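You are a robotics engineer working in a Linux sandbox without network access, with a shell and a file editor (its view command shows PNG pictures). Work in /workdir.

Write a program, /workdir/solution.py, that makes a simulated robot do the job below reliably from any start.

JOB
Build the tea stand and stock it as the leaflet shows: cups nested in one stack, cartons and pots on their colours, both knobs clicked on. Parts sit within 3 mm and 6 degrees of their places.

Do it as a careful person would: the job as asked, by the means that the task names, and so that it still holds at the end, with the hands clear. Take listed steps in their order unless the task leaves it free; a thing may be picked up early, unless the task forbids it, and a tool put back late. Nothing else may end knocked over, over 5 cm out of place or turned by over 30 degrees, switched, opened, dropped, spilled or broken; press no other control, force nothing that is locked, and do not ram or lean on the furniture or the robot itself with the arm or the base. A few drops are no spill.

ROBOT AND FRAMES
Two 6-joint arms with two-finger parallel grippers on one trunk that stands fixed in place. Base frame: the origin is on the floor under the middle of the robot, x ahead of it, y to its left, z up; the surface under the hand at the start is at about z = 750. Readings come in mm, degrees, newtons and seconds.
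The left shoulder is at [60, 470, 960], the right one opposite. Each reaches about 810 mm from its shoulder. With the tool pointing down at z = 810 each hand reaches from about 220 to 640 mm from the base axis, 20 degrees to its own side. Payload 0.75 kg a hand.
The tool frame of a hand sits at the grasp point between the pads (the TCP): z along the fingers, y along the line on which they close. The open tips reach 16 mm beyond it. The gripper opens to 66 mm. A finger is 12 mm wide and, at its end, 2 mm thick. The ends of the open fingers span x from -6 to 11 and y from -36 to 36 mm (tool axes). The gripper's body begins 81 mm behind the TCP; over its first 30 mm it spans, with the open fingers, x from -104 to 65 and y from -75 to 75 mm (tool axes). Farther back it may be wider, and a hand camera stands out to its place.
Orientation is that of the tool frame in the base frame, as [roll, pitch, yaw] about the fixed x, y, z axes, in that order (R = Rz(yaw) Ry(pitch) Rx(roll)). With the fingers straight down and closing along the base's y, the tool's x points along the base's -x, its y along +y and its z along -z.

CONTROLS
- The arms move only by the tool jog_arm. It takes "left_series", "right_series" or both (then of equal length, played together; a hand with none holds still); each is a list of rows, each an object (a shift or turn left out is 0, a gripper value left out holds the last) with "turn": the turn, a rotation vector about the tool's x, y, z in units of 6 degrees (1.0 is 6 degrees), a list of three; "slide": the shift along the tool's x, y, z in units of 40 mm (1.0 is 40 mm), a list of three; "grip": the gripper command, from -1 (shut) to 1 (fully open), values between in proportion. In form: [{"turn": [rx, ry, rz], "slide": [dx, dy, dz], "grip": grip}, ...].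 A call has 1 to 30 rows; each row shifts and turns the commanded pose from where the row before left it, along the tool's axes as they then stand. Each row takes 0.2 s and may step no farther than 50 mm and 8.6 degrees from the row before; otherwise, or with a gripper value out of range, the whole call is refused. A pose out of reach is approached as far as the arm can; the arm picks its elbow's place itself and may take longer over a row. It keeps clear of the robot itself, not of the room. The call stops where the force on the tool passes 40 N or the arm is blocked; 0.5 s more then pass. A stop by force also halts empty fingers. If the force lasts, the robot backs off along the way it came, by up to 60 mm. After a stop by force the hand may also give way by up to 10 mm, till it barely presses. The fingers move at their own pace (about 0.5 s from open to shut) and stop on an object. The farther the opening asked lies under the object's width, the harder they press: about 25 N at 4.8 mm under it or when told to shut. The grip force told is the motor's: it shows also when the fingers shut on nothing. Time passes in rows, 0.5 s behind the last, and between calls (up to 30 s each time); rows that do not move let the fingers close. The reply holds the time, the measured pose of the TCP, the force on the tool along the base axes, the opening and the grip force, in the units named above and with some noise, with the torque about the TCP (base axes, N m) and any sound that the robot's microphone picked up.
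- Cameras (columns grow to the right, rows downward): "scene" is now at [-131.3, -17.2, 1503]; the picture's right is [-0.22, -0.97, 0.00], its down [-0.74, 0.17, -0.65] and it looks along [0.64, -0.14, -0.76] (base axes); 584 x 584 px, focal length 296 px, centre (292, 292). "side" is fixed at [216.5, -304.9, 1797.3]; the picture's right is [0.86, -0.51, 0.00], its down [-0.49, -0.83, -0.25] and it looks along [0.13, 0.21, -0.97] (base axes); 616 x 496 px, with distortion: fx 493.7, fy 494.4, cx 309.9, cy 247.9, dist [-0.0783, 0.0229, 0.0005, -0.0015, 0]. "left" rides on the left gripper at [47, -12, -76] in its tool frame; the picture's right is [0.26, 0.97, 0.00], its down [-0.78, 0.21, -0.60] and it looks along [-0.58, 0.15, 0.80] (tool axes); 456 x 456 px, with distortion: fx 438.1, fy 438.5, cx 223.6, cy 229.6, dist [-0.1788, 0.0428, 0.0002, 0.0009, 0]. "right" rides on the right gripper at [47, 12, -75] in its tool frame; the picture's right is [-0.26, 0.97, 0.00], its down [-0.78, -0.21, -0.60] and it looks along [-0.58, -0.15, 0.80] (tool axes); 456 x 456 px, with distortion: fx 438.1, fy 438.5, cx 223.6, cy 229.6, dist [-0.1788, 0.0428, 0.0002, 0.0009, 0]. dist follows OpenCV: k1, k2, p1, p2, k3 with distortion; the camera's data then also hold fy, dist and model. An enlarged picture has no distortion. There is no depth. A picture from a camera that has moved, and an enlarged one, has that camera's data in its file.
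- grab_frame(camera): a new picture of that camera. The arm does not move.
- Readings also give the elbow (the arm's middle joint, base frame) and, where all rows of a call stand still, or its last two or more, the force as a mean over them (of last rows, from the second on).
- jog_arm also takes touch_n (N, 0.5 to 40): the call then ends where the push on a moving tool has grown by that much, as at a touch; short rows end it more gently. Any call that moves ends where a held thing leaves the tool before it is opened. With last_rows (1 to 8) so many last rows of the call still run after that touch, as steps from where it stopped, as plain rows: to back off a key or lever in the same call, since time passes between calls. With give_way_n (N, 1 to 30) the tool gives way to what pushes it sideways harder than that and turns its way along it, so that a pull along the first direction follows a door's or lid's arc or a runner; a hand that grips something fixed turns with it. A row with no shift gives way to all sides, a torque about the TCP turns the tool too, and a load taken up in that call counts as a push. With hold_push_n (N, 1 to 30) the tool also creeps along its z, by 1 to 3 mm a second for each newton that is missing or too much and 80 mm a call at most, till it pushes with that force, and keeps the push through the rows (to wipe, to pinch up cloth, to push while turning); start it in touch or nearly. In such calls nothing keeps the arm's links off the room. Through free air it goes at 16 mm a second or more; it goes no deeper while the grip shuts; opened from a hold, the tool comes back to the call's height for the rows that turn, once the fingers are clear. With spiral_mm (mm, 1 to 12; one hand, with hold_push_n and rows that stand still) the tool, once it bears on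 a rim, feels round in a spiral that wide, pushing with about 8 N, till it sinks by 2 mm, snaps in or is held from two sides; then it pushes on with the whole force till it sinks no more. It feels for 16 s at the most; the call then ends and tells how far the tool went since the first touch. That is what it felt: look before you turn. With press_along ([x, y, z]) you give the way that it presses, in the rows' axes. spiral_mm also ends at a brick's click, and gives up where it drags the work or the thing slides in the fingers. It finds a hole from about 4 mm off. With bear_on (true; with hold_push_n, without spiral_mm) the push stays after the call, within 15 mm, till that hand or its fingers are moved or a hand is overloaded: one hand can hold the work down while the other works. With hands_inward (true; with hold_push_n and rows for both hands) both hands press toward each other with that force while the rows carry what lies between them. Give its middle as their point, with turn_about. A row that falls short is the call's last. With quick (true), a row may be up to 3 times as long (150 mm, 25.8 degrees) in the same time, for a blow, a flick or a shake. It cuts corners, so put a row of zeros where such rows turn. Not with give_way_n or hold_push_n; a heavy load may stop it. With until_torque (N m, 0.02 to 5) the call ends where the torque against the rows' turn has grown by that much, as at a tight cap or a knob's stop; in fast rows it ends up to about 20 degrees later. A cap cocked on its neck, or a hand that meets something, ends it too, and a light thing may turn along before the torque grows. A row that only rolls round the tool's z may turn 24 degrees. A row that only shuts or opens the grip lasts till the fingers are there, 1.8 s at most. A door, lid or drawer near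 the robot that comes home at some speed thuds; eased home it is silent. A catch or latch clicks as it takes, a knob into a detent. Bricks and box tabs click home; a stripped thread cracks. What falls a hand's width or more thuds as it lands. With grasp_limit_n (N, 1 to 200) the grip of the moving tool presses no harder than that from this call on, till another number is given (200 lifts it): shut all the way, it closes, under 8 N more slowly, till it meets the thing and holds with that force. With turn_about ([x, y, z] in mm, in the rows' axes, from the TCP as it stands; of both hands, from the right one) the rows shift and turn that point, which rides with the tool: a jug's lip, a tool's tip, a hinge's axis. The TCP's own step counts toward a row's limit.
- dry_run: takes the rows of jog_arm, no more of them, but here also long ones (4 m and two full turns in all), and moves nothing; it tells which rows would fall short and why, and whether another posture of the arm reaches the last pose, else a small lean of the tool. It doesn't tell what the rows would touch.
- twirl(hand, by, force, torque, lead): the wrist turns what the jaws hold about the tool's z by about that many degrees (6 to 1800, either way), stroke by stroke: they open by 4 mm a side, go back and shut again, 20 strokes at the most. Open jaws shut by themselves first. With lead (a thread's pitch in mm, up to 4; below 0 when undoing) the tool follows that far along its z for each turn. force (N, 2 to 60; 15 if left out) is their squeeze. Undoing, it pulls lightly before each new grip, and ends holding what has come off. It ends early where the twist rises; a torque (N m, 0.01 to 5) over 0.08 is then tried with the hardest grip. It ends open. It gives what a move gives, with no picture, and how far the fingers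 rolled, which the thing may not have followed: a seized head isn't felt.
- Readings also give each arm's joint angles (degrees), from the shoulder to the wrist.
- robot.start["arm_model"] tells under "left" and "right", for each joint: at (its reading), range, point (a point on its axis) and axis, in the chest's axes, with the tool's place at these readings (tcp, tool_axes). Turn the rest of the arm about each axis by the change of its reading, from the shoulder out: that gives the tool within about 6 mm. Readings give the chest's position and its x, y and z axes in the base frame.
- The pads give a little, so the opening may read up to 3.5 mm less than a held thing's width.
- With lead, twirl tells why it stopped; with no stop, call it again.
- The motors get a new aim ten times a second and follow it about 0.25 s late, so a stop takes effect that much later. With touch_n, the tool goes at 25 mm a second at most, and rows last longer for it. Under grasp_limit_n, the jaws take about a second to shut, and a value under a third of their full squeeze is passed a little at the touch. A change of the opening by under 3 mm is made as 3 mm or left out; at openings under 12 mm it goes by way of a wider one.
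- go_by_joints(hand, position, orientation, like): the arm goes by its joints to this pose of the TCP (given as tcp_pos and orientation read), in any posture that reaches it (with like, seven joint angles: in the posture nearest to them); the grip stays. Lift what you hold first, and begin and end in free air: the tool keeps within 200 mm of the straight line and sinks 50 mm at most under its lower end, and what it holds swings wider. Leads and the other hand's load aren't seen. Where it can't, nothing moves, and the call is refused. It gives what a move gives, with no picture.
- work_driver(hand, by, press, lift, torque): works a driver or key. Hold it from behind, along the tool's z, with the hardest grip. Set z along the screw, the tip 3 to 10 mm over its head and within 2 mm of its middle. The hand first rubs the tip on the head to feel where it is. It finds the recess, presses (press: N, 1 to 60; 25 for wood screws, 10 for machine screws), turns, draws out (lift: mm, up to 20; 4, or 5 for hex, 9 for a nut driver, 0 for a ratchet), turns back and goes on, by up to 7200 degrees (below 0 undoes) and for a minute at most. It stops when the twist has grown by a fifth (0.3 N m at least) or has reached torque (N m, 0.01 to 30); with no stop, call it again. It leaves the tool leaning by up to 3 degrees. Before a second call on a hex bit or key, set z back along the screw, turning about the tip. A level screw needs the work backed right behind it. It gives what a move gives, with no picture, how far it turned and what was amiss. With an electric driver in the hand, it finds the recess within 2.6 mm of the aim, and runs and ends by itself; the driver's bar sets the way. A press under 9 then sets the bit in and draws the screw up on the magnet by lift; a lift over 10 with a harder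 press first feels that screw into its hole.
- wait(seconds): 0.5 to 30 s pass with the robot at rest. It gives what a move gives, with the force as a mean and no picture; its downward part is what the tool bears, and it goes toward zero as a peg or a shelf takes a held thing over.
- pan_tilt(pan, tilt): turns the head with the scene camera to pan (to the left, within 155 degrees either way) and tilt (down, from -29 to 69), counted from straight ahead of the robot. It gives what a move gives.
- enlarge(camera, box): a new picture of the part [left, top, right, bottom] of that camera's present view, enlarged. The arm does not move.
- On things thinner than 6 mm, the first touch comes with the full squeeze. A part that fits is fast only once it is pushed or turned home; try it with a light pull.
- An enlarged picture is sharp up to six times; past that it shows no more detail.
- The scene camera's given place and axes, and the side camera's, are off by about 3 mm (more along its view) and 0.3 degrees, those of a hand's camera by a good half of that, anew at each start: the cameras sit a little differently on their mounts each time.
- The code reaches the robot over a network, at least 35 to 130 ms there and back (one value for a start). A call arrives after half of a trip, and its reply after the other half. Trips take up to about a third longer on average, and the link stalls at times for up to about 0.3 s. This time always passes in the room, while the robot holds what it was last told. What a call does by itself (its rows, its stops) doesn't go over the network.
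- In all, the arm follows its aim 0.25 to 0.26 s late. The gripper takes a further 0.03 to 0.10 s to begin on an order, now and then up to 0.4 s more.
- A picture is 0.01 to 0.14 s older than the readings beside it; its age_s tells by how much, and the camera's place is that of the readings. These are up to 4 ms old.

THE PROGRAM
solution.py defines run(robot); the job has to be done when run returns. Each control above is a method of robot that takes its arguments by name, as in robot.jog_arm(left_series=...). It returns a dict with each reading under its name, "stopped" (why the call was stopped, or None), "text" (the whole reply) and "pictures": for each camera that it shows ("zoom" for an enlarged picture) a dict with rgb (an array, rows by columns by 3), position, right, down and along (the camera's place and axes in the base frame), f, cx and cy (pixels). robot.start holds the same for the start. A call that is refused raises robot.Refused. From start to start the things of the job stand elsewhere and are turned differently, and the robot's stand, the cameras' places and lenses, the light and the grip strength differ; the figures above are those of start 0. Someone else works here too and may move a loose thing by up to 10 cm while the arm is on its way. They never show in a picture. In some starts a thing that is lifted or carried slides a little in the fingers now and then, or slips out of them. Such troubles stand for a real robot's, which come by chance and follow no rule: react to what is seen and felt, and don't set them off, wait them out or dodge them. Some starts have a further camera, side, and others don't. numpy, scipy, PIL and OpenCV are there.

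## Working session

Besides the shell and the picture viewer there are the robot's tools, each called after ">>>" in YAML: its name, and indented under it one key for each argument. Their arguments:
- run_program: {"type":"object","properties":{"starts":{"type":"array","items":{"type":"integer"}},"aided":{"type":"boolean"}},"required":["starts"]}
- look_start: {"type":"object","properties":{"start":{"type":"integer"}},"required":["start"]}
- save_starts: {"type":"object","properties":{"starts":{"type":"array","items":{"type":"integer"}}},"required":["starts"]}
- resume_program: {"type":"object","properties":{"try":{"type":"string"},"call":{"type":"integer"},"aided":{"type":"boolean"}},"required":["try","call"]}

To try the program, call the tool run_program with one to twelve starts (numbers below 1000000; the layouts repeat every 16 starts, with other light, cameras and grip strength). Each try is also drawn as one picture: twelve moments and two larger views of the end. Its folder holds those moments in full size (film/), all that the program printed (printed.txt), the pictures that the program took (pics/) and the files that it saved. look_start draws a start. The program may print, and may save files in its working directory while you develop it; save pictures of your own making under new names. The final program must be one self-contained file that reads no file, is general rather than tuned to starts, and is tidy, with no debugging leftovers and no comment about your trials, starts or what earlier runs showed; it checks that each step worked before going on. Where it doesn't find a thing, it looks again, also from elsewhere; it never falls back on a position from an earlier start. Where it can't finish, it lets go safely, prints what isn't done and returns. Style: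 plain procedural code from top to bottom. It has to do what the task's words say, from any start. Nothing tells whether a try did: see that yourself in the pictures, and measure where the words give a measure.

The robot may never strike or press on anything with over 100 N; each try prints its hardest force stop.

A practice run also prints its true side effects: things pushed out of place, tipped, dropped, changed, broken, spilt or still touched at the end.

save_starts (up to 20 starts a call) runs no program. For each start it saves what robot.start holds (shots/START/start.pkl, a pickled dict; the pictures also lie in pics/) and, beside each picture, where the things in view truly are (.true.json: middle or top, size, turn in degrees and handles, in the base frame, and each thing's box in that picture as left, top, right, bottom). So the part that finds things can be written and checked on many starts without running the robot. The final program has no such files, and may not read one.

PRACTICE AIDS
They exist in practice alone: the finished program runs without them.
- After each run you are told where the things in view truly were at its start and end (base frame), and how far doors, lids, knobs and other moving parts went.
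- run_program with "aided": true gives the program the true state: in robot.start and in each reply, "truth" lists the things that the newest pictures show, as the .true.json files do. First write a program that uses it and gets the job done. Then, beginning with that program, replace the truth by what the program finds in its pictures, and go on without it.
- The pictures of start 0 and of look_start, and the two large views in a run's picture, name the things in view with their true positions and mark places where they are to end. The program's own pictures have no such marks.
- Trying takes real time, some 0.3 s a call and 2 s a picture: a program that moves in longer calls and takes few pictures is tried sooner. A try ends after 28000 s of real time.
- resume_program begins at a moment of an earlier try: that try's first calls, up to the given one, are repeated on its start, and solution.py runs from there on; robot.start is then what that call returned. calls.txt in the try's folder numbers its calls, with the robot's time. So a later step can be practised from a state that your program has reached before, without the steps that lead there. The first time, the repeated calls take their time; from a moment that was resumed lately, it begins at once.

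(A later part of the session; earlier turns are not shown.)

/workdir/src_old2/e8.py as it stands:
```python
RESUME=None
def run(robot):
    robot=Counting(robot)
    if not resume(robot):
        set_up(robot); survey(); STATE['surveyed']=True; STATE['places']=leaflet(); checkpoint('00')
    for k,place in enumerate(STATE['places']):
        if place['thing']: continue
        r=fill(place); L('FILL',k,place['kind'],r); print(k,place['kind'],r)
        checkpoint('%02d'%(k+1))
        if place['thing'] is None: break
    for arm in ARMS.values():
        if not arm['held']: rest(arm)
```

```bash
cd /workdir; cat src/45_path.py src/50_look.py
```

```text
# ---------------------------------------------------------------- room to move
# A relief holds the height of all that stands on the table, once for each margin by which that is widened.

def relief(without=None, floor=TABLE_Z):
    heights = np.full(RELIEF_CELLS, floor, np.float32)
    for thing in known_things():
        if thing is without or any(thing is arm["held"] for arm in ARMS.values()):
            continue
        T = where(thing)
        for solid in thing["shape"]["solids"]:
            corners = apply(T, solid["corners"])
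            cells = (corners[:, :2] - RELIEF_CORNER) / RELIEF_PITCH
            low, high = (np.clip(np.round(c), 0, RELIEF_CELLS).astype(int) for c in (cells.min(0) - 1, cells.max(0) + 2))
            if (high <= low).any():
                continue
            inside = np.zeros(high - low, np.uint8)
            cv2.fillConvexPoly(inside, cv2.convexHull(np.round(16 * (cells - low)[:, ::-1]).astype(np.int32)), 1, shift=4)
            x, y = np.ogrid[low[0]:high[0], low[1]:high[1]]
            x, y = x * RELIEF_PITCH + RELIEF_CORNER[0] - T[0, 3], y * RELIEF_PITCH + RELIEF_CORNER[1] - T[1, 3]
            top = np.full(inside.shape, corners[:, 2].max())
            for normal, offset in zip(solid["normals"] @ T[:3, :3].T, solid["offsets"]):
                if normal[2] > 0.3:
                    top = np.minimum(top, T[2, 3] + (offset - normal[0] * x - normal[1] * y) / normal[2])
            patch = heights[low[0]:high[0], low[1]:high[1]]
            np.maximum(patch, top * inside, out=patch, casting="unsafe")
    sizes = [2 * round(margin / RELIEF_PITCH) + 1 for margin in MARGINS]
    return np.dstack([cv2.dilate(heights, cv2.getStructuringElement(cv2.MORPH_ELLIPSE, (size, size))) for size in sizes])


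def height_over(land, points):
    """For each margin, how far the lowest of the points is above the relief."""
    cells = np.clip(((points[:, :2] - RELIEF_CORNER) / RELIEF_PITCH + 0.5).astype(int), 0, np.subtract(RELIEF_CELLS, 1))
    return (points[:, 2:] - land[cells[:, 0], cells[:, 1]]).min(0)


def room(land, points):
    """The gap that the points keep to all things, here and on the way straight up, as far as the largest margin."""
    return np.minimum(height_over(land, points), MARGINS).max()


def finger_points(opening):
    return np.vstack([skin(body) + (0, side * opening / 2, 0) for body, side in zip(FINGER_SHAPES, (1, -1))])


def arm_points(arm, q):
    """Points of the palm and the forearm in a posture."""
    _, _, housing, _, tool = (arm["stand"]["T"] @ link for link in links(arm, q))
    return np.vstack([apply(tool, skin(arm["palm"]["shape"], 7)), apply(housing, skin(FOREARM, 14))])


def carried_points(arm):
    """Points of the fingers and of what they hold, in the tool's axes."""
    held = arm["held"]
    load = [apply(inverse(where(arm["tool"])) @ where(held), skin(held["shape"]))] if held else []
    return np.vstack([finger_points(arm["opening"])] + load)


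def raised(arm, q, height):
    """The posture with the tool that much higher, and drawn toward the shoulder if it would be out of reach."""
    T = shifted(links(arm, q)[-1], height * UP)
    upper, fore, hand = arm["lengths"]
    wrist = T[:3, 3] - hand * T[:3, 2]
    reach_squared = upper ** 2 + fore ** 2 + 2 * upper * fore * np.cos(np.radians(min(q[2], LOW_JOINTS[2] + 6)))
    T[:2, 3] -= wrist[:2] * max(0, 1 - np.sqrt(max(reach_squared - wrist[2] ** 2, 1)) / norm(wrist[:2]))
    return solve_joints(arm, T)


def postures_between(a, b):
    count = int(np.ceil(max(abs(b - a) @ (0.5, 0.5, 0.3, 0.2, 0.2, 0.15), 1)))
    return list(np.linspace(a, b, count + 1)[1:])


def route(arm, goal, land):
    """Three legs of postures, up, across and down, that lead to the goal with the most room."""
    carried, start, found = carried_points(arm), arm["q"], []
    wanted = SAFE_HEIGHT + (10 + 0.3 * abs(apply(arm["grasp"]["T"], PAD)[0]) if arm["held"] else 0)
    for height, extra in itertools.product((0, 30, 60, 100, 150, 200), (0, 80)):
        level = max(tool_at(arm, q)[2, 3] for q in (start, goal)) + height
        first, last = (raised(arm, q, min(level - tool_at(arm, q)[2, 3], 2 * height)) for q in (start, goal))
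        first, last = (q if np.isfinite(strain(arm, q)) else end for q, end in ((first, start), (last, goal)))
        middle = raised(arm, (first + last) / 2, extra)
        if not np.isfinite(strain(arm, middle)):
            middle = (first + last) / 2
        legs = [postures_between(start, first), postures_between(first, middle) + postures_between(middle, last),
                postures_between(last, goal)]
        gaps = [[height_over(land, np.vstack([arm_points(arm, q), apply(tool_at(arm, q), carried)])) for q in leg[::2]]
                for leg in legs]
        lack = max(wanted - min(gap[-1] for gap in gaps[1]), 0) + 10 * max(-min(gap[0] for gap in gaps[0] + gaps[2]), 0)
        found.append((lack, legs))
        if lack == 0:
            break
    return min(found, key=lambda item: item[0])[1]


def travel(arm, goal):
    """Takes the tool over all things to a true pose. Returns whether it got there."""
    q, land = joints_for(arm, goal), relief(floor=STATE["floor"])
    arm["free"] = []
    for _ in range(3):
        for leg in route(arm, q, land):
            aims = [shifted(aim_for(arm, posture), SAG * UP) for posture in leg]
            if norm(difference(arm["aim"], aims[-1])) > 4 and jog(arm, aims[(len(aims) - 1) % 3::3], 36):
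                break
        miss = difference(where(arm["tool"]), goal)
        if norm(miss[:3]) < 20 and norm(miss[3:]) < 6:
            return True
        arm["aim"] = shifted(arm["reading"], SAG * UP)
    return False


def viewpoint(arm, eye, target):
    """An easy pose of the tool that has its camera at or near the eye, looking at the target."""
    land, found = relief(floor=STATE["floor"]), []
    homeward = unit((arm["stand"]["T"][:3, 3] - eye) * (1, 1, 0))
    for pull, roll in itertools.product(range(0, 250, 40), range(0, 360, 15)):
        position = eye + pull * homeward
        T = tool_pose(position, target - position, (0.1, 1, 0)) @ flat(0, 0, 0, roll) @ inverse(arm["camera"]["T"])
        q = joints_for(arm, T)
        found.append((strain(arm, q) + pull / 100 + (q[3] / 150) ** 2 + (q[5] / 150) ** 2, T, q))
    for cost, T, q in sorted(found, key=lambda item: item[0]):
        points = np.vstack([arm_points(arm, q), apply(T, carried_points(arm))])
        if np.isfinite(cost) and height_over(land, points)[-1] > SAFE_HEIGHT:
            return T
    return None


# ---------------------------------------------------------------- looking

def take(camera, points=None):
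    """A view of a camera: the whole picture, or enlarged so that it just shows the given points."""
    eye, wide = (STATE["scene"] if camera == "scene" else ARMS[camera]["camera"]), STATE["wide"][camera]
    size = np.array(wide["rgb"].shape[1::-1])
    if points is not None:
        X = apply(inverse(where(eye)), points)
        pixels = project(wide, X[X[:, 2] > 20])
    if points is None or not len(pixels) or np.ptp(pixels, axis=0).max() > 0.8 * size.min():
        reply = STATE["robot"].grab_frame(camera=camera)
    else:
        half = max(np.ptp(pixels, axis=0).max() / 2, size.min() / 11.5)
        middle = np.clip((pixels.min(0) + pixels.max(0)) / 2, half, size - half)
        box = np.r_[np.ceil(middle - half), np.floor(middle + half)].astype(int).tolist()
        reply = STATE["robot"].enlarge(camera=camera, box=box)
    picture = reply["pictures"].get("zoom") or reply["pictures"][camera]
    if "left_tcp_pos" in reply:
        note_reply(reply)
    if camera == "scene":
        eye["on"]["T"] = stated_pose(picture)
    return dict(picture, frame=eye, camera=camera, robot=[body for arm in ARMS.values() for body in bodies_of(arm)])


def frozen(view):
    """A view that stays of use after the robot has moved on."""
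    tray = THINGS["tray"]
    return dict(view, frame=frame(inverse(where(tray)) @ where(view["frame"]), tray),
                robot=[frame(where(body), shape=body["shape"]) for body in view["robot"]])


def around(T, x, y, z):
    """The corners of a box in the axes of a pose."""
    return apply(T, list(itertools.product(x, y, z)))


def observe(views, things=None):
    """Fits the known things and the arms to views taken together, unless the fit turns out a bad one."""
    things = known_things() if things is None else things
    for thing in things:
        loosen(thing, (0.08, 0.08, 0.03, 0.02, 0.02, 0.03))
    fingers = [finger for view in views if view["camera"] in ARMS and "dist" in view for finger in ARMS[view["camera"]]["fingers"]]
    memory = remember()
    groups = fit(views, things + fingers)
    judged = [g for g in groups if g["thing"]["slot"] is not None]
    bad = [view for view in views if agreement(judged, view=view)[0] < 0.35]
    if bad:
        restore(memory)
        rest = [view for view in views if not any(view is b for b in bad)]
        return observe(rest, things) if rest else []
    return groups


# ---------------------------------------------------------------- finding things anywhere on the table

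def likeness(logs, colours):
    """How well log colours fit expected ones, from 0 to 1, whatever the shading."""
    gap = logs - colours
    shade, slack = gap.mean(-1), 0.09 + 0.35 * colours.std(-1)
    return np.exp(-0.5 * (3 * gap.var(-1) / slack ** 2 + (np.maximum(abs(shade) - 0.3, 0) / 0.3) ** 2))


def explain(view, thing=None):
    """Adds coarse cells to a view: their log colours without the cast, how far known things explain them, and their depth.

    With a thing, only the cells that show this newly found thing are renewed."""
    C, things = where(view["frame"]), known_things()
    if thing is None:
        logs = np.log(cv2.resize(view["rgb"], None, fx=1 / CELL, fy=1 / CELL, interpolation=cv2.INTER_AREA) + np.float32(DARK))
        pixels = (np.mgrid[:logs.shape[0], :logs.shape[1]][::-1].reshape(2, -1).T + 0.5) * CELL
        view["rays"] = sight(view, pixels) @ C[:3, :3].T
    depth, owner, colour = cast([(b["shape"], where(b)) for b in ([thing] if thing else things + view["robot"])], C[:3, 3], view["rays"])
    if thing is None:
        gap = logs.reshape(-1, 3) - colour
        teal = np.isfinite(gap[:, 0]) & (colour @ (-1, 0, 1) > 0.25)
        casts = [np.median(gap[part], axis=0) for part in (teal, np.isfinite(gap[:, 0]) & ~teal) if part.sum() > 100]
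        view["logs"] = logs - np.float32(np.mean(casts, axis=0) if casts else 0)
        robot = (owner >= len(things)).reshape(logs.shape[:2]).astype(np.uint8)
        view["depth"] = np.where(cv2.dilate(robot, np.ones((5, 5))), 0, depth.reshape(robot.shape)).astype(np.float32)
        explained = np.nan_to_num(likeness(view["logs"], colour.reshape(logs.shape)), nan=0.7)
        view["explained"] = cv2.dilate(explained.astype(np.float32), np.ones((2, 2)))
    else:
        nearer = depth.reshape(view["depth"].shape) < view["depth"]
        view["depth"][nearer] = depth[nearer.ravel()]
        view["explained"][nearer] = 1


def evidence(view, body):
    """For each cell, how much it speaks for an unknown thing of this shape's colours (up to 1) or against it."""
    match = np.max([likeness(view["logs"], np.log(np.multiply(c, 0.8) + DARK)) for c in body["colours"]], axis=0)
    return ((0.15 + 0.85 * match) * (1 - view["explained"]) - 0.3 * (1 - match) * view["explained"]).astype(np.float32)


def candidates(thing, views, resting, yaws, pitch=4.0):
    """Poses on the tray's plane at which a thing would fill unexplained patches of its colour, with their scores."""
    xs, ys = np.arange(-520, 520, pitch), np.arange(-250, 220, pitch)
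    tray, body = where(THINGS["tray"]), thing["shape"]
    levels = np.linspace(0, min(apply(resting, body["corners"])[:, 2].max(), body["height"]), 9)[1::2]
    reach = np.arange(-int(body["radius"] / pitch) - 4, int(body["radius"] / pitch) + 5) * pitch
    grid = apply(tray, np.stack(np.meshgrid(xs, ys, levels), -1).reshape(-1, 3))
    total, seen = np.zeros((2, len(ys), len(xs) * len(levels)), np.float32)
    for view in views:
        X = apply(inverse(where(view["frame"])), grid).astype(np.float32)
        X[:, 2] = np.maximum(X[:, 2], 1)
        pixels = project(view, X).reshape(len(ys), -1, 2)
        weight = (read_pixels(view["depth"], pixels / CELL) > norm(X, axis=1).reshape(seen.shape) - 8) & in_picture(view, pixels)
        total += weight * read_pixels(evidence(view, body), pixels / CELL)
        seen += weight
    layers = (total / (seen + 0.5)).reshape(len(ys), len(xs), -1)
    scores = np.zeros((len(yaws), len(ys), len(xs)))
    for (turned, yaw), (layer, z) in itertools.product(enumerate(yaws), enumerate(levels)):
        gap = distance_to(body, flat(0, 0, 0, yaw) @ resting, np.dstack(np.meshgrid(reach, reach, z)).reshape(-1, 3))
        inside, outside = gap < 1, (gap > 5) & (gap < 13)
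        for image, area, weight in ((layers[..., layer], inside, 1), (np.maximum(layers[..., layer], 0), outside, -0.7)):
            kernel = area.reshape(len(reach), -1) / max(area.sum(), 1)
            scores[turned] += weight * cv2.filter2D(image, -1, kernel) / len(levels)
    best, turned = scores.max(0), scores.argmax(0)
    found = []
    for row, column in np.argwhere((best == cv2.dilate(best, np.ones((7, 7)))) & (best > 0.08)):
        x, y = xs[column], ys[row]
        floor = 0 if abs(x) < 372 and -190 < y < 130 else TABLE_Z - TRAY_Z
        found.append((best[row, column], tray @ flat(x, y, floor, yaws[turned[row, column]]) @ resting))
    return sorted(found, key=lambda item: -item[0])


def try_pose(thing, T, sigmas, views):
    """Fits a thing from a guessed pose. Returns the share of its edges that the views then show, and their number."""
    put(thing, T, THINGS["tray"], sigmas)
    thing["known"] = True
    return agreement(fit(views, [thing]), thing)


def find(thing, views):
    """Looks in explained views for a thing that stands anywhere on the table. Returns whether it is known now."""
    thing["known"] = False
    yaws = [0] if thing["shape"]["round"] else np.arange(0, 180, 12)
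    memory, best, merit = remember(), None, 0.0
    for score, T in candidates(thing, views, np.eye(4), yaws)[:4]:
        if score > merit:
            share, count = try_pose(thing, T, (5, 5, 0.5, 0.2, 0.2, 0.2 if thing["shape"]["round"] else 8), views)
            if share > 0.45 and count > 8 and score * share > merit:
                best, merit = remember(), score * share
            restore(memory)
    if best:
        restore(best)
        for view in views:
            explain(view, thing)
    return thing["known"]


# ---------------------------------------------------------------- the first survey

def tray_in(view):
    """The pose of the tray by the outline of its colour, or None."""
    logs = np.log(cv2.GaussianBlur(view["rgb"], (0, 0), 1) + np.float32(DARK))
    teal = (logs[..., 1] - logs[..., 0] > 0.25) & (logs[..., 2] - logs[..., 0] > 0.25) & (abs(logs[..., 2] - logs[..., 1]) < 0.35)
    teal = cv2.morphologyEx(teal.astype(np.uint8), cv2.MORPH_OPEN, np.ones((2, 2)), anchor=(0, 0))
    C = where(view["frame"])
    rays = sight(view, np.argwhere(teal)[:, ::-1] + 1.5) @ C[:3, :3].T
    rays = rays[rays[:, 2] < -0.1]
    points = (C[:2, 3] + rays[:, :2] * ((TRAY_Z + 3 - C[2, 3]) / rays[:, 2:])).astype(np.float32)
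    for radius in (520, 450, 420) if len(points) > 200 else ():
        centre = np.percentile(points, (3, 97), axis=0).mean(0)
        points = points[norm(points - centre, axis=1) < radius]
        middle, (width, depth), angle = cv2.minAreaRect(points)
        if abs(max(width, depth) - 744) < 50 and abs(min(width, depth) - 320) < 50:
            return flat(*middle, TRAY_Z, (angle if width > depth else angle + 90) % 180 - 180) @ pose((0, 30, 0))
    return None


def table_views():
    """Three enlarged views of the scene camera that cover the tray and the table round it."""
    tray = where(THINGS["tray"])
    return [take("scene", around(tray, (x - 150, x + 150), (-270, 160), (0, 60))) for x in (-270, 0, 270)]


def set_up_things():
    tray = THINGS["tray"] = frame(np.eye(4), None, np.ones(6), shape=SHAPES["tray"], kind="tray", name="tray", known=False)
    for name, kind, _ in PARTS:
        THINGS[name] = frame(np.eye(4), tray, np.ones(6), shape=SHAPES[kind], kind=kind, name=name, known=False, done=False)


def find_kit():
    """Finds the tray, and the wooden parts in their holders. Returns the views of the table, if it has."""
    tray, base = THINGS["tray"], THINGS["base"]
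    for head in (None, (0, 50), (-25, 50), (25, 50)):
        if head:
            note_reply(STATE["robot"].pan_tilt(pan=head[0], tilt=head[1]))
        T = tray_in(take("scene"))
        if T is None:
            continue
        put(tray, T, None, (8, 8, 0.1, 0.02, 0.02, 1.2))
        tray["known"] = True
        holders = [THINGS[name] for name, _, home in PARTS if home is not None]
        for name, _, home in PARTS:
            if home is not None:
                put(THINGS[name], T @ home, tray, (0.8, 0.4, 0.1, 0.4, 0.05, 0.15))
                THINGS[name]["known"] = True
        views = table_views()
        if agreement(observe(views, holders))[0] < 0.5:
            continue
        memory, outcomes = remember(), []
        for yaw in (0, 180):
            share, count = try_pose(base, where(tray) @ flat(0, 0, 0, yaw), (15, 8, 0.1, 0.03, 0.03, 2.5), views)
            outcomes.append((share * count, share, remember()))
            restore(memory)
        _, share, memory = max(outcomes, key=lambda outcome: outcome[0])
        restore(memory)
        if share > 0.5:
            return views
    return []
```

```bash
cd /workdir; cat src/60_plan.py src/70_handle.py
```

```text
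# ---------------------------------------------------------------- grasps
# A spot is where the middle of the pads lies on a thing: x, y, z, the turn and the roll of the line on which the
# fingers close, the width that they meet, and how little that hold is liked.

def spots_of(kind):
    if kind == "wall":
        return [(x, 0, 42, 0, 0, 6, (x / 70) ** 2) for x in (0, -22, 22, -68, 68, -95, 95, -115, 115)]
    if kind == "divider":
        return [(x, 0, z, 0, 0, 6, (x / 70) ** 2 + cost) for x in (0, -16, 16, -32, 32, -45, 45) for z, cost in ((50, 0), (57, 0.5))]
    if kind == "panel":
        places = ((0, 118), (12, 116), (23, 98), (34, 78), (44, 58))
        return [(side * x, 0, z, 0, 0, 6, (x / 70) ** 2) for x, z in places for side in (1, -1) if x or side > 0]
    if kind == "rail":
        holds = ((0, 10.5, 0), (-11, 8, 0.4), (11, 8, 0.4), (-22, 7, 1), (22, 7, 1), (-30, 7, 1.8), (30, 7, 1.8))
        return [(side * x, 0, z, 0, roll, 24, (x / 45) ** 2 + cost) for roll, z, cost in holds
                for x in (0, 20, 40, 55, 70, 110, 125, 140) for side in (1, -1) if x or side > 0]
    if kind in CARTONS:
        spots = [(0, y, z, 90, 0, 56, abs(y) / 15 + cost) for y in (0, -4, 4) for z, cost in ((63, 0), (69, 0.3), (73, 1))]
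        return spots + [(x, 0, 63, 0, 0, 22, (x / 30) ** 2) for x in (0, -14, 14)]
    if kind in POTS:
        return [(0, 0, 56, 0, 0, 34, 0), (0, 0, 63, 0, 0, 34, 0.4)]
    return [(0, 0, 53, 0, 0, 59, 0)] if kind == "cup" else [(0, 0, 11, 0, 0, 20, 0)]


def grasps_of(kind):
    """All poses of the tool, in a thing's axes, that take it with the palm clear of it, and how it is then held."""
    body = SHAPES[kind]
    if "grasps" not in body:
        body["grasps"] = []
        palms = np.vstack([skin(arm["palm"]["shape"])[::3] for arm in ARMS.values()])
        for (x, y, z, yaw, roll, width, cost), lean in itertools.product(spots_of(kind), np.arange(-67.5, 68, 7.5)):
            hand = pose(rotation=turn((0, lean + 180, 0))) @ pose(-PAD)
            T, held = flat(x, y, z, yaw) @ pose(rotation=turn((roll, 0, 0))) @ hand, flat(x, y, z + 3.5 * bool(roll), yaw) @ hand
            if distance_to(body, np.eye(4), apply(T, palms)).min() > 8:
                depth = body["high"][2] - apply(T, finger_points(width))[:, 2].min()
                body["grasps"].append(dict(T=T, held=held, width=width, opening=min(width + (13 if roll else 18), 66), depth=depth,
                                           cost=cost + 0.6 * (lean / 60) ** 2))
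    return body["grasps"]


def twins(thing, T):
    """The poses in which a thing looks the same as in T."""
    return np.array([T @ flat(0, 0, 0, yaw) for yaw in range(0, 360, 15 if thing["shape"]["round"] else 180)])


# ---------------------------------------------------------------- choosing arms and grasps
# A site is one end of a transfer for one arm: it knows the tool's poses for each grasp and each twin of the thing's pose.

def entry_height(thing, T, land):
    """How far above its place a thing is clear of all that stands near."""
    return 10 - min(height_over(land, apply(T, skin(thing["shape"])))[2], 0)


def site(arm, thing, T, land, grasps, taking):
    places = twins(thing, T)
    poses = places[None] @ np.array([grasp["T" if taking else "held"] for grasp in grasps])[:, None]
    above = poses.copy()
    above[..., 2, 3] += HOVER + (np.array([[grasp["depth"]] for grasp in grasps]) if taking else entry_height(thing, T, land) - 10)
    q = joints_for(arm, poses)
    bounds = strain(arm, q) + strain(arm, joints_for(arm, above)) + 0.2 * (q[..., 3] / 150) ** 2 + 0.2 * (q[..., 5] / 150) ** 2
    return dict(arm=arm, land=land, grasps=grasps, places=places, poses=poses, q=q, bounds=bounds, taking=taking, rated={})


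def rate(end, index):
    """The cost of a grasp at a site, with the room that it leaves, and the twin pose for which that holds."""
    if index not in end["rated"]:
        grasp, best = end["grasps"][index], (np.inf, None)
        fingers = finger_points(grasp["opening"] if end["taking"] else min(grasp["width"] + RELEASE, 66))
        for twin in np.argsort(end["bounds"][index]):
            if end["bounds"][index, twin] >= best[0]:
                break
            finger_room = room(end["land"], apply(end["poses"][index, twin], fingers))
            arm_room = room(end["land"], arm_points(end["arm"], end["q"][index, twin])) if finger_room > 1 else 0
            if arm_room > 4:
                cost = end["bounds"][index, twin] + 3 / finger_room + 12 / arm_room - 15 / MARGINS[-1]
                best = min(best, (cost, end["places"][twin]), key=lambda item: item[0])
        end["rated"][index] = best
    return end["rated"][index]


def best_grasps(ends, count=1, limit=np.inf):
    """The best grasps that serve at all these sites, as (cost, index) pairs."""
    grasps = ends[0]["grasps"]
    bounds = np.array([grasp["cost"] for grasp in grasps]) + sum(end["bounds"].min(1) for end in ends)
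    found = []
    for index in np.argsort(bounds):
        if bounds[index] >= (found[-1][0] if len(found) == count else limit):
            break
        cost = grasps[index]["cost"]
        for end in ends:
            cost = cost + rate(end, index)[0] if cost < limit else np.inf
        if cost < limit:
            found = sorted(found + [(cost, index)])[:count]
    return found


def transfer(cost, source, target, index):
    return dict(cost=cost, arm=source["arm"], grasp=source["grasps"][index], start=rate(source, index)[1], end=rate(target, index)[1])


def free_places(thing, land):
    """Poses on the tray or the table in which a thing would stand well apart from all others."""
    tray, places = where(THINGS["tray"]), []
    if thing["kind"] in PLATES:
        holders = [tray @ flat(x, y, 0) for x in (-110, 110) for y in (-145.7, -92.8)]
        return [T for T in holders if height_over(land, apply(T, skin(thing["shape"])))[2] > -10.5]
    foot = skin(thing["shape"])[skin(thing["shape"])[:, 2] < 12]
    for x, y, yaw in itertools.product(range(-540, 541, 45), range(-160, 121, 40), (0,) if thing["shape"]["round"] else range(0, 180, 30)):
        local = flat(x, y, 0 if abs(x) < 372 else TABLE_Z - TRAY_Z, yaw)
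        points = apply(local, foot)
        if abs(points[:, 0]).max() < 600 and points[:, 1].min() > -205 and height_over(land, apply(tray, points))[-1] > -1:
            places.append(tray @ local)
    return places


def plan_relay(thing, sources, targets, land):
    """The first of two transfers, by way of a free place, or None."""
    firsts, seconds = ([(end, best_grasps([end], 14)) for end in ends] for ends in (sources, targets))
    found = []
    for T in free_places(thing, land):
        halves = [[(end, [index for _, index in good], np.array([cost for cost, _ in good]),
                    site(end["arm"], thing, T, land, [end["grasps"][index] for _, index in good], not end["taking"]))
                   for end, good in ends if good] for ends in (firsts, seconds)]
        if all(halves):
            found.append((sum(min((costs + stop["bounds"].min(1)).min() for _, _, costs, stop in half) for half in halves), halves))
    best = dict(cost=np.inf)
    for bound, halves in sorted(found, key=lambda item: item[0])[:40]:
        if bound < best["cost"]:
            first, second = (min(((cost + rate(stop, k)[0], end, indices[k], rate(stop, k)[1]) for end, indices, costs, stop in half
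                                  for k, cost in enumerate(costs)), key=lambda item: item[0]) for half in halves)
            if first[0] + second[0] < best["cost"]:
                _, end, index, place = first
                best = dict(cost=first[0] + second[0], arm=end["arm"], grasp=end["grasps"][index], start=rate(end, index)[1], end=place)
    return best if "arm" in best else None


def sites_for(thing, goal):
    land, grasps = relief(without=thing), grasps_of(thing["kind"])
    return land, *([site(arm, thing, T, land, grasps, T is not goal) for arm in ARMS.values()] for T in (where(thing), goal))


def plan_direct(sources, targets):
    found = [transfer(cost, *ends, index) for ends in zip(sources, targets) for cost, index in best_grasps(ends)]
    return min(found, key=lambda plan: plan["cost"], default=None)


# ---------------------------------------------------------------- fine moves
# The joints' friction is steady only while they keep turning one way. So the tool comes down to its goal without
# ever rising, and the light wrist makes up for what it strays to the side.

def views_of(arm, points):
    """Enlarged views of the points by the scene camera and the resting hand, and the view of this hand."""
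    cameras = ["scene"] + ([other(arm)["name"]] if other(arm)["resting"] else [])
    return [take(camera, points) for camera in cameras] + [take(arm["name"])]


def look(arm, points):
    return observe(views_of(arm, points))


def surroundings(thing, T, margin=25):
    low, high = thing["shape"]["low"] - margin, thing["shape"]["high"] + margin
    return around(T, *zip(low, high))


def slack(arm):
    """How far the tool is above its aim: some millimetres when it has come down freely, and more where it presses."""
    return arm["reading"][2, 3] - arm["aim"][2, 3]


def push(arm):
    """By how many millimetres the slack exceeds that of a free descent."""
    return slack(arm) - min(max(arm["free"][-4:] + [SLACK_DOWN - 1.5] + [SLACK_DOWN + 2] * (len(arm["free"]) < 2)), SLACK_DOWN + 3)


def vertical(arm, height):
    """The turns of the joints that raise or lower the tool, with what their friction first takes up."""
    tool = where(arm["tool"])
    sunk = np.clip((slack(arm) - SLACK_UP) / (SLACK_DOWN - SLACK_UP), 0, 1)
    way = np.clip(joints_toward(arm, shifted(tool, np.sign(height) * UP)) / 0.04, -1, 1)
    backlash = sunk if height > 0 else max(0.75 - sunk, 0)
    return joints_toward(arm, shifted(tool, height * UP)) + backlash * FRICTION * way


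def leverage(arm, point):
    """How far a point of the tool moves, in world axes, for a degree of each joint."""
    gear = arm["flange"]["gear"]
    return where(arm["tool"])[:3, :3] @ (gear[:3] + np.radians(np.cross(gear[3:].T, point)).T)


def sideways(arm, point, shift, yaw):
    """The turns of the joints, those of the wrist above all, that shift a point of the tool and turn it about the vertical."""
    tool, gear = where(arm["tool"]), arm["flange"]["gear"]
    fine = shift * min(1, 2.5 / max(norm(shift), 1e-6))
    J = np.vstack([leverage(arm, point), tool[2, :3] @ gear[3:]])
    return AGILITY * (J.T @ np.linalg.solve(J * AGILITY @ J.T, np.r_[fine, yaw])) + joints_toward(arm, shifted(tool, shift - fine))


def align(arm, goal, tolerance):
    """Turns the tool as in the goal and brings it over the goal, at its present height."""
    for _ in range(4):
        tool = where(arm["tool"])
        over = shifted(goal, (tool[2, 3] - goal[2, 3]) * UP)
        miss = difference(tool, over)
        if norm(miss[3:]) < tolerance and norm(miss[:3]) < 2.5:
            break
        turn_joints(arm, joints_toward(arm, over))
    arm["free"] = []


def descend(arm, point, goal, least=3.0, press=5.0, leeway=0.0, exact=np.inf):
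    """Lowers the tool in ever smaller steps till a point of it is as in the goal pose, and as exactly as asked.

    Returns False where it comes to bear on something."""
    last, waits = None, 0
    for _ in range(45):
        tool = where(arm["tool"])
        error = apply(goal, point) - apply(tool, point)
        aside = error * (1, 1, 0) * max(0, 1 - leeway / max(norm(error[:2]), 1e-6))
        down = error[2] < -0.6
        if not down and norm(aside) < exact + 0.06 * waits:
            return True
        waits += not down
        yaw = turn_vector(goal[:3, :3] @ tool[:3, :3].T)[2]
        drop = max(error[2], min(-least, 0.45 * error[2]), -30) if down else 0
        shift = (0.55 if drop < -5 else 0.75) * aside + (0 if last is None else 0.2 * (aside - last))
        by = sideways(arm, point, shift, 0.5 * np.sign(yaw) * max(abs(yaw) - 0.08 - leeway / 2, 0))
        last = aside
        if turn_joints(arm, by + (vertical(arm, min(drop, -1.3)) if down else 0)):
            return False
        if down and apply(where(arm["tool"]), point)[2] - apply(tool, point)[2] < min(0.7 * drop, -0.9) and push(arm) < press:
            arm["free"].append(slack(arm))
        elif push(arm) > press:
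            return False
    return False


def rub(arm, point, goal):
    """Slides a point of the tool that bears lightly on a rim to and fro across its goal. Returns whether it sinks in."""
    top = apply(where(arm["tool"]), point)[2]
    for _ in range(8):
        tool = where(arm["tool"])
        toward = unit((apply(goal, point) - apply(tool, point)) * (1, 1, 0))
        yaw = turn_vector(goal[:3, :3] @ tool[:3, :3].T)[2]
        ease = joints_toward(arm, shifted(tool, 0.7 * (push(arm) - 2.5) * UP))
        if turn_joints(arm, sideways(arm, point, 1.1 * toward, 0.5 * yaw) + ease):
            break
        if apply(where(arm["tool"]), point)[2] < top - 2:
            return True
    return False


def rise(arm, height):
    """Lifts the tool straight up by about that much, or as far as the arm reaches."""
    top = where(arm["tool"])[2, 3] + height
    for _ in range(4):
        lack = top - where(arm["tool"])[2, 3]
        if lack < 3:
            break
        by = joints_toward(arm, tool_at(arm, raised(arm, arm["q"], lack + max(slack(arm) - SLACK_DOWN, 0)))) + vertical(arm, 0.01)
        turn_joints(arm, by, 10)
    arm["free"] = []


def relax(arm):
    """Takes the push out of the arm, so that the hand does not sink."""
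    if slack(arm) > SLACK_DOWN:
        turn_joints(arm, joints_toward(arm, shifted(where(arm["tool"]), (slack(arm) - SLACK_DOWN + 2) * UP)))


# ---------------------------------------------------------------- taking hold and letting go

def holds(arm):
    return arm["held"] is not None and arm["opening"] > arm["grasp"]["width"] - (11 if arm["grasp"]["width"] > 12 else 4.2)


def attach(arm, thing, grasp):
    """Lets a thing ride with the hand that has shut on it, squared up between the pads."""
    T = inverse(where(arm["tool"])) @ where(thing)
    nominal = inverse(grasp["held"])
    pad = apply(inverse(T), PAD)
    if not thing["shape"]["round"]:
        R = turn(np.degrees(np.cross(T[:3, :3] @ nominal[1, :3], (0, 1, 0)))) @ T[:3, :3]
        T = pose(PAD - R @ pad, R)
    T[1, 3] -= apply(T, apply(grasp["T"], PAD))[1]
    roll = abs(difference(grasp["T"], grasp["held"])[3:])
    put(arm["grip"], where(arm["tool"]), arm["tool"], np.r_[0.8, 0.25, 0.8, (0.5, 1.0, 0.5) + 0.3 * roll])
    put(thing, where(arm["tool"]) @ T, arm["grip"], np.full(6, 0.05))
    arm.update(held=thing, grasp=grasp)


def let_go(arm, carrier):
    thing = arm["held"]
    relax(arm)
    put(thing, where(thing), carrier, (0.8, 0.8, 0.8, 1, 1, 0.5))
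    arm["held"] = None
    set_opening(arm, arm["grasp"]["width"] + RELEASE)
    rise(arm, arm["grasp"]["depth"] + 15)


def pick(arm, thing, plan):
    """Takes a thing from where it stands. Returns whether the hand holds it."""
    grasp = plan["grasp"]
    put(thing, plan["start"], thing["on"], (1.2, 1.2, 0.3, 0.3, 0.3, 0.1 if thing["shape"]["round"] else 1.2))
    arm["resting"] = False
    set_opening(arm, grasp["opening"])
    if not travel(arm, shifted(where(thing) @ grasp["T"], (grasp["depth"] + HOVER) * UP)):
        return False
    for height in (grasp["depth"] + 4, 0):
        if agreement(look(arm, surroundings(thing, where(thing))), thing)[0] < 0.4:
            thing["known"] = False
            rise(arm, 50)
            return False
        if height:
            align(arm, where(thing) @ grasp["T"], 1.0)
        if not descend(arm, PAD, shifted(where(thing) @ grasp["T"], height * UP), exact=1.0):
            rise(arm, grasp["depth"] + HOVER)
            return False
    set_opening(arm, 0, grasp_limit_n=SQUEEZE.get(thing["kind"], 200))
    attach(arm, thing, grasp)
    rise(arm, 25)
    return holds(arm)


# ---------------------------------------------------------------- putting things in their places
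# A place is a frame with "gates": the heights above it at which the thing has to be exactly over it.

def hand_pose(arm, T):
    """The pose of the tool that brings what it holds to T."""
    return T @ inverse(where(arm["held"])) @ where(arm["tool"])


def foot_of(arm):
    """The foot of what the hand holds, in the tool's axes."""
    return (inverse(where(arm["tool"])) @ where(arm["held"]))[:3, 3]


def lower_held(arm, place, offset, **options):
    """Lowers the foot of what the hand holds to a point in the axes of its place."""
    return descend(arm, foot_of(arm), hand_pose(arm, where(place) @ pose(offset)), **options)


def height_in(thing, place):
    return where(thing)[2, 3] - where(place)[2, 3]


def follow(place):
    """Moves a place over the tops of the parts that carry it."""
    things = [below["thing"] for below in place["below"]]
    tops = [apply(inverse(where(place["on"])) @ where(thing), thing["shape"]["height"] * UP) for thing in things]
    if tops:
        place["T"] = pose((*np.mean(tops, axis=0)[:2], place["T"][2, 3]), place["T"][:3, :3])
    if len(tops) == 2:
        x, y, _ = (tops[1] - tops[0]) @ place["T"][:3, :3]
        place["T"] = place["T"] @ flat(0, 0, 0, np.degrees(np.arctan(y / x)))


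def seek_in_grip(arm, views):
    """Finds anew how a thing lies between the pads, in which it may have slid and turned."""
    thing, grip, memory, found = arm["held"], arm["grip"], remember(), []
    down = unit(-where(arm["tool"])[2, :3] * (1, 0, 1))
    for slide, pivot in itertools.product((0, 5, 10, 15, -5), (0, -7, 7)):
        grip["T"] = pose(PAD + slide * down, turn((0, pivot, 0))) @ pose(-PAD) @ grip["T"]
        loosen(grip, (3, 0.4, 3, 1.5, 4, 0.7))
        share, count = agreement(fit(views, [thing]), thing)
        found.append((share * count, remember()))
        restore(memory)
    best = max(found, key=lambda item: item[0])[1]
    grip["T"] = next(saved["T"] for f, saved in zip(FRAMES, best[1]) if f is grip)
    loosen(grip, (1, 0.3, 1, 0.7, 1, 0.5))


def look_held(arm, place, touched=False):
    """Looks at what the hand holds and at its place. Returns whether it is still seen in the hand."""
    thing = arm["held"]
    loosen(arm["grip"], (0.5, 0.1, 0.5, 0.2, 0.7, 0.2))
    if touched:
        loosen(arm["grip"], (1, 0.3, 1, 0.5, 2, 0.3))
        loosen(THINGS["base"], (1.5, 1.5, 0, 0, 0, 0.5))
    views = views_of(arm, np.vstack([surroundings(thing, T) for T in (where(place), where(thing))]))
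    memory = remember()
    share = agreement(observe(views), thing)[0]
    if share < 0.65 and holds(arm):
        restore(memory)
        seek_in_grip(arm, views)
        share = agreement(observe(views), thing)[0]
    follow(place)
    return holds(arm) and share > 0.35


def enter(arm, place, aside):
    """Lowers what the hand holds through the gates of its place till it is down or bears on something."""
    thing = arm["held"]
    for number, gate in enumerate(place["gates"]):
        leeway = 0.4 * number
        if height_in(thing, place) > gate + 15:
            if not lower_held(arm, place, (*aside, gate + 9), leeway=leeway) or not look_held(arm, place):
                return
        if height_in(thing, place) > gate - 2:
            lower_held(arm, place, (*aside, gate + 2.5), least=1.5, press=3, leeway=leeway, exact=0.6)
            if not (lower_held(arm, place, (*aside, gate - 2.5), least=1.5, press=2.5, leeway=leeway)
                    or height_in(thing, place) < gate + 2 and rub(arm, foot_of(arm), hand_pose(arm, where(place) @ pose((*aside, 0))))):
                return
    lower_held(arm, place, (0, 0, -1), least=2.5, press=3.5, leeway=1.2)


def press_home(arm):
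    """Pushes what the hand holds straight down, harder and harder till it clicks, and takes the push back."""
    more = -4 * np.degrees(np.degrees(leverage(arm, foot_of(arm))[2] / 1000) / STIFFNESS)
    clicks, steps = STATE["clicks"], 0
    while steps < 8 and STATE["clicks"] == clicks and not turn_joints(arm, more):
        steps += 1
    turn_joints(arm, -steps * more)
    return STATE["clicks"] > clicks


def seat(arm, place):
    """Takes what the hand holds to its place. Returns whether it is seen to be down in it."""
    thing, first_gate = arm["held"], max(place["gates"], default=0)
    clear = max(entry_height(thing, where(place), relief()) - 10, first_gate)
    if not travel(arm, hand_pose(arm, shifted(where(place), (clear + HOVER) * UP))) or not look_held(arm, place):
        return False
    for aside in PECKS:
        if height_in(thing, place) > clear + 12:
            align(arm, hand_pose(arm, where(place)), 0.5)
            if clear > first_gate + 10:
                lower_held(arm, place, (0, 0, clear + 3), exact=1.0)
        enter(arm, place, aside)
        if place["kind"] == "knob" and height_in(thing, place) < first_gate - 1.5:
            thing["clicked"] = press_home(arm)
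        relax(arm)
        if not look_held(arm, place, True):
            return False
        height, turned = height_in(thing, place), norm(difference(where(place), where(thing))[3:5])
        if height < place["drop"] + 1.6 and turned < 3 + place["drop"] / 2:
            return True
        if 1.6 < height < first_gate - 1.5 and place["kind"] == "wall" and rub(arm, foot_of(arm), hand_pose(arm, where(place))):
            continue
        gate = min([gate for gate in place["gates"] if gate > height - 5], default=height)
        rise(arm, (gate + 9 if turned < 2 else clear + HOVER) - height)
        if not look_held(arm, place):
            return False
    return False
```

```bash
cd /workdir; cat src/80_job.py src/wrap.py src/e8.py
```

```text
# ---------------------------------------------------------------- the job

def tray_point(arm, point):
    """A point in the tray's axes, with x counted toward this arm's side."""
    return apply(where(THINGS["tray"]), np.multiply(point, (-arm["side"], 1, 1)))


def go_and_see(arm, eye, target):
    T = viewpoint(arm, eye, target)
    arm["resting"] = False
    if T is None or not travel(arm, T):
        return []
    view = take(arm["name"])
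    return [frozen(view)] if observe([view]) else []


def rest(arm):
    """Takes a hand aside, to where its camera sees the stand."""
    if not arm["resting"]:
        set_opening(arm, 66)
        go_and_see(arm, tray_point(arm, (470, -150, 330)), apply(where(THINGS["base"]), (0, 0, 50)))
        arm["resting"] = True


def search_table():
    """Looks from all sides for the loose things that are not known."""
    STATE["floor"] = TRAY_Z + 160
    views = []
    for arm in ARMS.values():
        rest(other(arm))
        for eye, target in SURVEY_LOOKS:
            views += go_and_see(arm, tray_point(arm, eye), tray_point(arm, target))
        rest(arm)
    scene = table_views()
    observe(scene)
    views += [frozen(view) for view in scene]
    for view in views:
        explain(view)
    for kinds in 2 * (("cup",), CARTONS, POTS, ("knob",)):
        for thing in THINGS.values():
            if thing["kind"] in kinds and not thing["known"]:
                find(thing, views)
    STATE["floor"] = TABLE_Z


def survey():
    """Finds all parts, and the errors of both arms. Returns whether the kit was found."""
    STATE["floor"] = TRAY_Z + 160
    for arm in ARMS.values():
        travel(arm, tool_pose((300, arm["side"] * 520, 1080), -UP, (-1, 0, 0)))
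    if not find_kit():
        return False
    search_table()
    return True


def set_up(robot):
    start = robot.start
    STATE.update(robot=robot, wide=start["pictures"])
    STATE["scene"] = frame(np.eye(4), frame(stated_pose(start["pictures"]["scene"])), (3, 3, 5, 0.3, 0.3, 0.3))
    for hand in ("left", "right"):
        set_up_arm(start, hand)
    note_reply(start)
    set_up_things()


def leaflet():
    """The places on the stand, in the order in which they are filled."""
    base, places = THINGS["base"], []
    way, floor = np.sign(base["T"][0, 0]), DECK - RECESS_DEPTH

    def add(kind, T, gates, drop=0.0, below=()):
        places.append(frame(T, base, kind=kind, nominal=T, gates=gates, drop=drop, below=below, thing=None))

    for side in (way, -way):
        add("wall", flat(0, side * WALL_Y, DECK - GROOVE_DEPTH), (GROOVE_DEPTH,))
    for side in (-way, way):
        add("divider", flat(side * DIVIDER_X, 0, DECK, 90), (48, 23.5))
    for colour in CARTONS[::int(way)] + POTS[::int(way)]:
        add(colour, flat(POCKET_X[colour], 0, floor, 90), (RECESS_DEPTH,))
    add("cup", flat(CUP_X, 0, floor), (RECESS_DEPTH,))
    for number in range(1, 5):
        add("cup", flat(CUP_X, 0, floor + number * CUP_PITCH), (62 - CUP_PITCH,), 19 - CUP_PITCH, places[-1:])
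    for side in (-way, way):
        add("panel", flat(side * PANEL_X, 0, DECK, 90), (48, 23.5))
    panels = places[-2:]
    add("rail", flat(0, 0, DECK + 135), (22,), below=panels)
    for panel in panels[::-1]:
        add("knob", flat(panel["T"][0, 3], 0, DECK + 145), (12,), below=[panel])
    return places


def sits(thing, place):
    """Whether a thing is where its place is, well within what the job allows."""
    misses = np.array([difference(T, where(thing)) for T in twins(thing, where(THINGS["base"]) @ place["nominal"])])
    return bool((norm(misses[:, :3], axis=1) < 2.7).any() and norm(misses[:, 3:5], axis=1).min() < 4.5
                and (thing["shape"]["round"] or abs(misses[:, 5]).min() < 4.5))


def relay(thing, land, sources, targets):
    """The plan that brings a thing to a free place from which it can be taken on to its own, or None."""
    plan, tray = plan_relay(thing, sources, targets, land), THINGS["tray"]
    if plan:
        gates, drop = (10,) if thing["kind"] in PLATES else (), 10.0 if thing["kind"] == "rail" else 0.0
        stop = frame(inverse(where(tray)) @ plan["end"], tray, kind="stop", gates=gates, drop=drop, below=())
        return dict(plan, cost=plan["cost"] + (10 if thing["kind"] == "wall" else 2), thing=thing, place=stop)
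    return None


def choose(place):
    """The thing and the plan by which a place is best filled, or a thing is brought nearer to it."""
    things = [t for t in known_things() if t["kind"] == place["kind"] and not t["done"]]
    ends = [sites_for(thing, where(place)) for thing in things]
    plans = [dict(plan, thing=thing, place=place) for thing, (_, *sites) in zip(things, ends) if (plan := plan_direct(*sites))]
    for thing, sites in zip(things, ends):
        if min((plan["cost"] for plan in plans), default=np.inf) > 6 and (plan := relay(thing, *sites)):
            plans.append(plan)
    return min(plans, key=lambda plan: plan["cost"], default=None)


def carry(plan):
    """Takes a thing to the end of its plan and lets it go. Returns whether it is seen there."""
    arm, thing, stop = plan["arm"], plan["thing"], plan["place"]
    stop["T"] = inverse(where(stop["on"])) @ plan["end"]
    follow(stop)
    rest(other(arm))
    if not pick(arm, thing, plan) or not seat(arm, stop):
        if arm["held"] and holds(arm) and height_in(thing, stop) > stop["drop"] + 12:
            raise RuntimeError("still held")
        if not arm["held"] or not holds(arm):
            arm["held"], thing["known"] = None, False
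            return False
    let_go(arm, stop["on"])
    put(thing, where(stop), thing["on"], (1.5, 1.5, 2, 1.5, 1.5, 1))
    loosen(THINGS["base"], (1, 1, 0, 0, 0, 0.3))
    return agreement(look(arm, surroundings(thing, where(stop))), thing)[0] > 0.4


def fill(place):
    """Brings a part to its place. Returns whether it sits there."""
    for _ in range(6):
        plan = choose(place)
        if plan is None:
            search_table()
        elif carry(plan) and plan["place"] is place:
            plan["thing"]["done"], place["thing"] = True, plan["thing"]
            return sits(plan["thing"], place)
    return False


def move_rail_aside(place):
    """Takes the rail from behind the base while the hands can still reach it there."""
    rail = THINGS["rail"]
    plan = relay(rail, *sites_for(rail, where(place)))
    return plan is not None and carry(plan)



# ======================================== development only
import pickle,time,os,glob,functools
np.set_printoptions(precision=2,suppress=True,linewidth=200)
DEV=dict(n=0,calls=0,log=None,pics=True,truth={},moves=[])
def L(*a):
    if DEV['log'] is None: DEV['log']=open('log.txt','w')
    print('[%d t%.0f c%.0f]'%(DEV['calls'],STATE.get('reply',{}).get('time_s',0),time.process_time()),*a,file=DEV['log'],flush=True)
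class Counting:
    def __init__(s,r): s.r=r; s.start=r.start; s.Refused=r.Refused
    def __getattr__(s,k):
        f=getattr(s.r,k)
        def g(**kw):
            DEV['calls']+=1
            r=f(**kw)
            snd=[l for l in r.get('text','').split('\n') if any(w in l.lower() for w in ('sound','heard','click','thud'))]
            if snd: L('SOUND',snd,[(a,b) for a,b in r.items() if 'sound' in a])
            if k=='enlarge' and DEV['calls']<12: L('KEYS',list(r))
            if r.get('truth'): DEV['truth']=r['truth']
            return r
        return g
def draw(view,groups):
    im=view['rgb'].astype(np.float32); gain=230/np.percentile(im[::4,::4],98)
    im=(255*np.clip(im*gain/255,0,1)**.85).astype(np.uint8)
    for g in groups:
        if g['view'] is view:
            for p,ok in zip(g['pixels'],g['good']):
                cv2.circle(im,tuple(np.round((p-.5)*16).astype(int).tolist()),14,(0,255,0) if ok else (255,0,255),-1,cv2.LINE_AA,4)
    return cv2.resize(im,(520,520),interpolation=cv2.INTER_AREA) if im.shape[0]>520 else cv2.copyMakeBorder(im,0,520-im.shape[0],0,520-im.shape[1],0)
def rel(t,to=None):
    D=inverse(where(THINGS['base']) if to is None else to)@where(t); return np.r_[D[:3,3],turn_vector(D[:3,:3])]
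def at():
    a=DEV.get('arm'); p=DEV.get('place')
    return rel(a['held'],where(p)) if a and p and a['held'] else ''
_observe=observe
def observe(views,things=None):
    if DEV.get('in'): return _observe(views,things)
    DEV['in']=True
    before={h:where(a['tool']) for h,a in ARMS.items()}; held={h:inverse(before[h])@where(a['held']) for h,a in ARMS.items() if a['held']}
    B=where(THINGS['base']); a0=at()
    try: G=_observe(views,things)
    finally: DEV['in']=False
    DEV['n']+=1
    if DEV['pics']: cv2.imwrite('v%03d.jpg'%DEV['n'],np.hstack([draw(v,G) for v in views])[...,::-1])
    h=views[-1]['camera']; txt=''
    if h in ARMS:
        txt='corr %.1f'%norm(difference(before[h],where(ARMS[h]['tool']))[:3])
        if h in held:
            sl=difference(held[h],inverse(where(ARMS[h]['tool']))@where(ARMS[h]['held']))
            txt+=' %s %s %.2f%s at %s'%('slip' if norm(sl[:3])<2.5 and norm(sl[3:])<3 else 'SLIDE',sl.round(1),agreement(G,ARMS[h]['held'])[0],[agreement(G,ARMS[h]['held'],v)[1] for v in views],at())
    db=difference(B,where(THINGS['base']))
    if norm(db)>1: txt+=' base %s'%db.round(1)
    poor=[(t['name'],round(s,2),round(n/max(s,.01))) for t in known_things() for s,n in [agreement(G,t)] if s<.5 and sum(len(g['good']) for g in G if g['thing'] is t)>15]
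    L('look',DEV['n'],' '.join('%s%.2f'%(v['camera'][0],agreement(G,view=v)[0]) for v in views),txt,'POOR %s'%str(poor).replace('np.float64','') if poor else '')
    return G
_jog=jog
def jog(arm,aims,stride=30.0,**o):
    a=arm['aim']; b=where(arm['tool']); q0=arm['q']; r=_jog(arm,aims,stride,**o); T=where(arm['tool'])
    DEV['moves'].append((arm['name'],a,aims[-1],arm['reading'],arm['q']-arm['flange']['total'],arm['held'] and arm['held']['kind'],r,arm['shoulder'],arm['lengths'],STATE['reply'][arm['name']+'_contact_force'],STATE['reply'][arm['name']+'_ft_torque']))
    L('    jog',arm['name'][0],len(aims),'d',(aims[-1][:3,3]-a[:3,3]).round(1),'mv',(T[:3,3]-b[:3,3]).round(1),'off',(arm['reading'][:3,3]-arm['aim'][:3,3]).round(1),'w',arm['opening'],'F',np.round(STATE['reply'][arm['name']+'_contact_force']).astype(int),'STOP '+r if r else '',at())
    return r
def logged(name,before=None,after=None):
    f=globals()[name]
    def g(*a,**k):
        if before: before(*a,**k)
        r=f(*a,**k)
        if after: after(r,*a,**k)
        return r
    globals()[name]=g
def describe(p):
    if p is None: return None
    G=p['grasp']['T']
    return '%s %s cost %.1f at %s w%d along %s%s'%(p['thing']['name'],p['arm']['name'],p['cost'],apply(G,PAD).round(),p['grasp']['width'],(p['start']@G)[:3,2],' RELAY %s'%p['place']['T'][:3,3] if p['place']['on'] is THINGS['tray'] else '')
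logged('choose',None,lambda r,p,*a:L('PLAN',p['kind'],describe(r)))
logged('pick',lambda *a:DEV.update(place=None),lambda r,arm,t,p:L('PICK',t['name'],r,arm['opening']))
logged('seat',lambda arm,p:DEV.update(arm=arm,place=p),lambda r,arm,p:L('SEAT',r))
logged('enter',None,lambda r,*a:L(' ENTER',a[-1],at()))
logged('lower_held',None,lambda r,arm,p,h,**k:L('  lower',round(float(h[2]),1),r,at()))
logged('let_go',lambda *a:L('  release',at()))
logged('press_home',None,lambda r,*a:L('  PRESS',r,at()))
logged('relay',None,lambda r,*a:L(' relay',describe(r)))
logged('carry',None,lambda r,*a:L('CARRY',r))
logged('rub',None,lambda r,*a:L('  RUB',r,at()))
logged('seek_in_grip',None,lambda r,*a:L('  SEEK',at()))
logged('travel',None,lambda r,arm,g:r or L('TRAVEL FAILED',difference(where(arm['tool']),g)))
logged('sits',None,lambda r,t,p:L('SITS',t['name'],r,rel(t,where(p))))
logged('search_table',None,lambda r,*a:L('SEARCH missing',[n for n,t in THINGS.items() if not t['known']]))
def checkpoint(tag):
    note_reply(STATE['robot'].wait(seconds=.5))
    r=STATE.pop('robot'); sh={k:(b.pop('skin',None),b.pop('grasps',None)) for k,b in SHAPES.items()}
    pickle.dump((STATE,FRAMES,ARMS,THINGS,DEV['calls']),open('cp_%s.pkl'%tag,'wb')); STATE['robot']=r
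    for k,b in SHAPES.items():
        for key,v in zip(('skin','grasps'),sh[k]):
            if v is not None: b[key]=v
    pickle.dump(DEV['moves'],open('moves.pkl','wb'))
    L('CHECKPOINT',tag)
def resume(robot):
    "state saved at the moment that robot.start shows, or False"
    if robot.start['time_s']<1: return False
    S,F,A,T,calls=pickle.load(open('/workdir/runs/%s/cp_%s.pkl'%RESUME,'rb'))
    STATE.update(S); FRAMES[:]=F; ARMS.update(A); THINGS.update(T); DEV['calls']=calls
    for th in THINGS.values(): th['shape']=SHAPES[th['kind']]
    STATE['robot']=robot
    return True
def run(robot):
    robot=Counting(robot)
    if not resume(robot):
        set_up(robot); survey(); STATE['surveyed']=True; STATE['places']=leaflet(); checkpoint('0a')
    try:
        if not STATE.get('parked'):
            L('PARK',move_rail_aside(STATE['places'][-3])); STATE['parked']=True; checkpoint('00')
        for k,place in enumerate(STATE['places']):
            if place['thing']: continue
            r=fill(place); L('FILL',k,place['kind'],r)
            if not r: print(k,place['kind'],r)
            checkpoint('%02d'%(k+1))
            if place['thing'] is None: break
    except RuntimeError as e: print('ERR',e); L('ERR',e); checkpoint('99')
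    for arm in ARMS.values():
        if not arm['held']: rest(arm)
```

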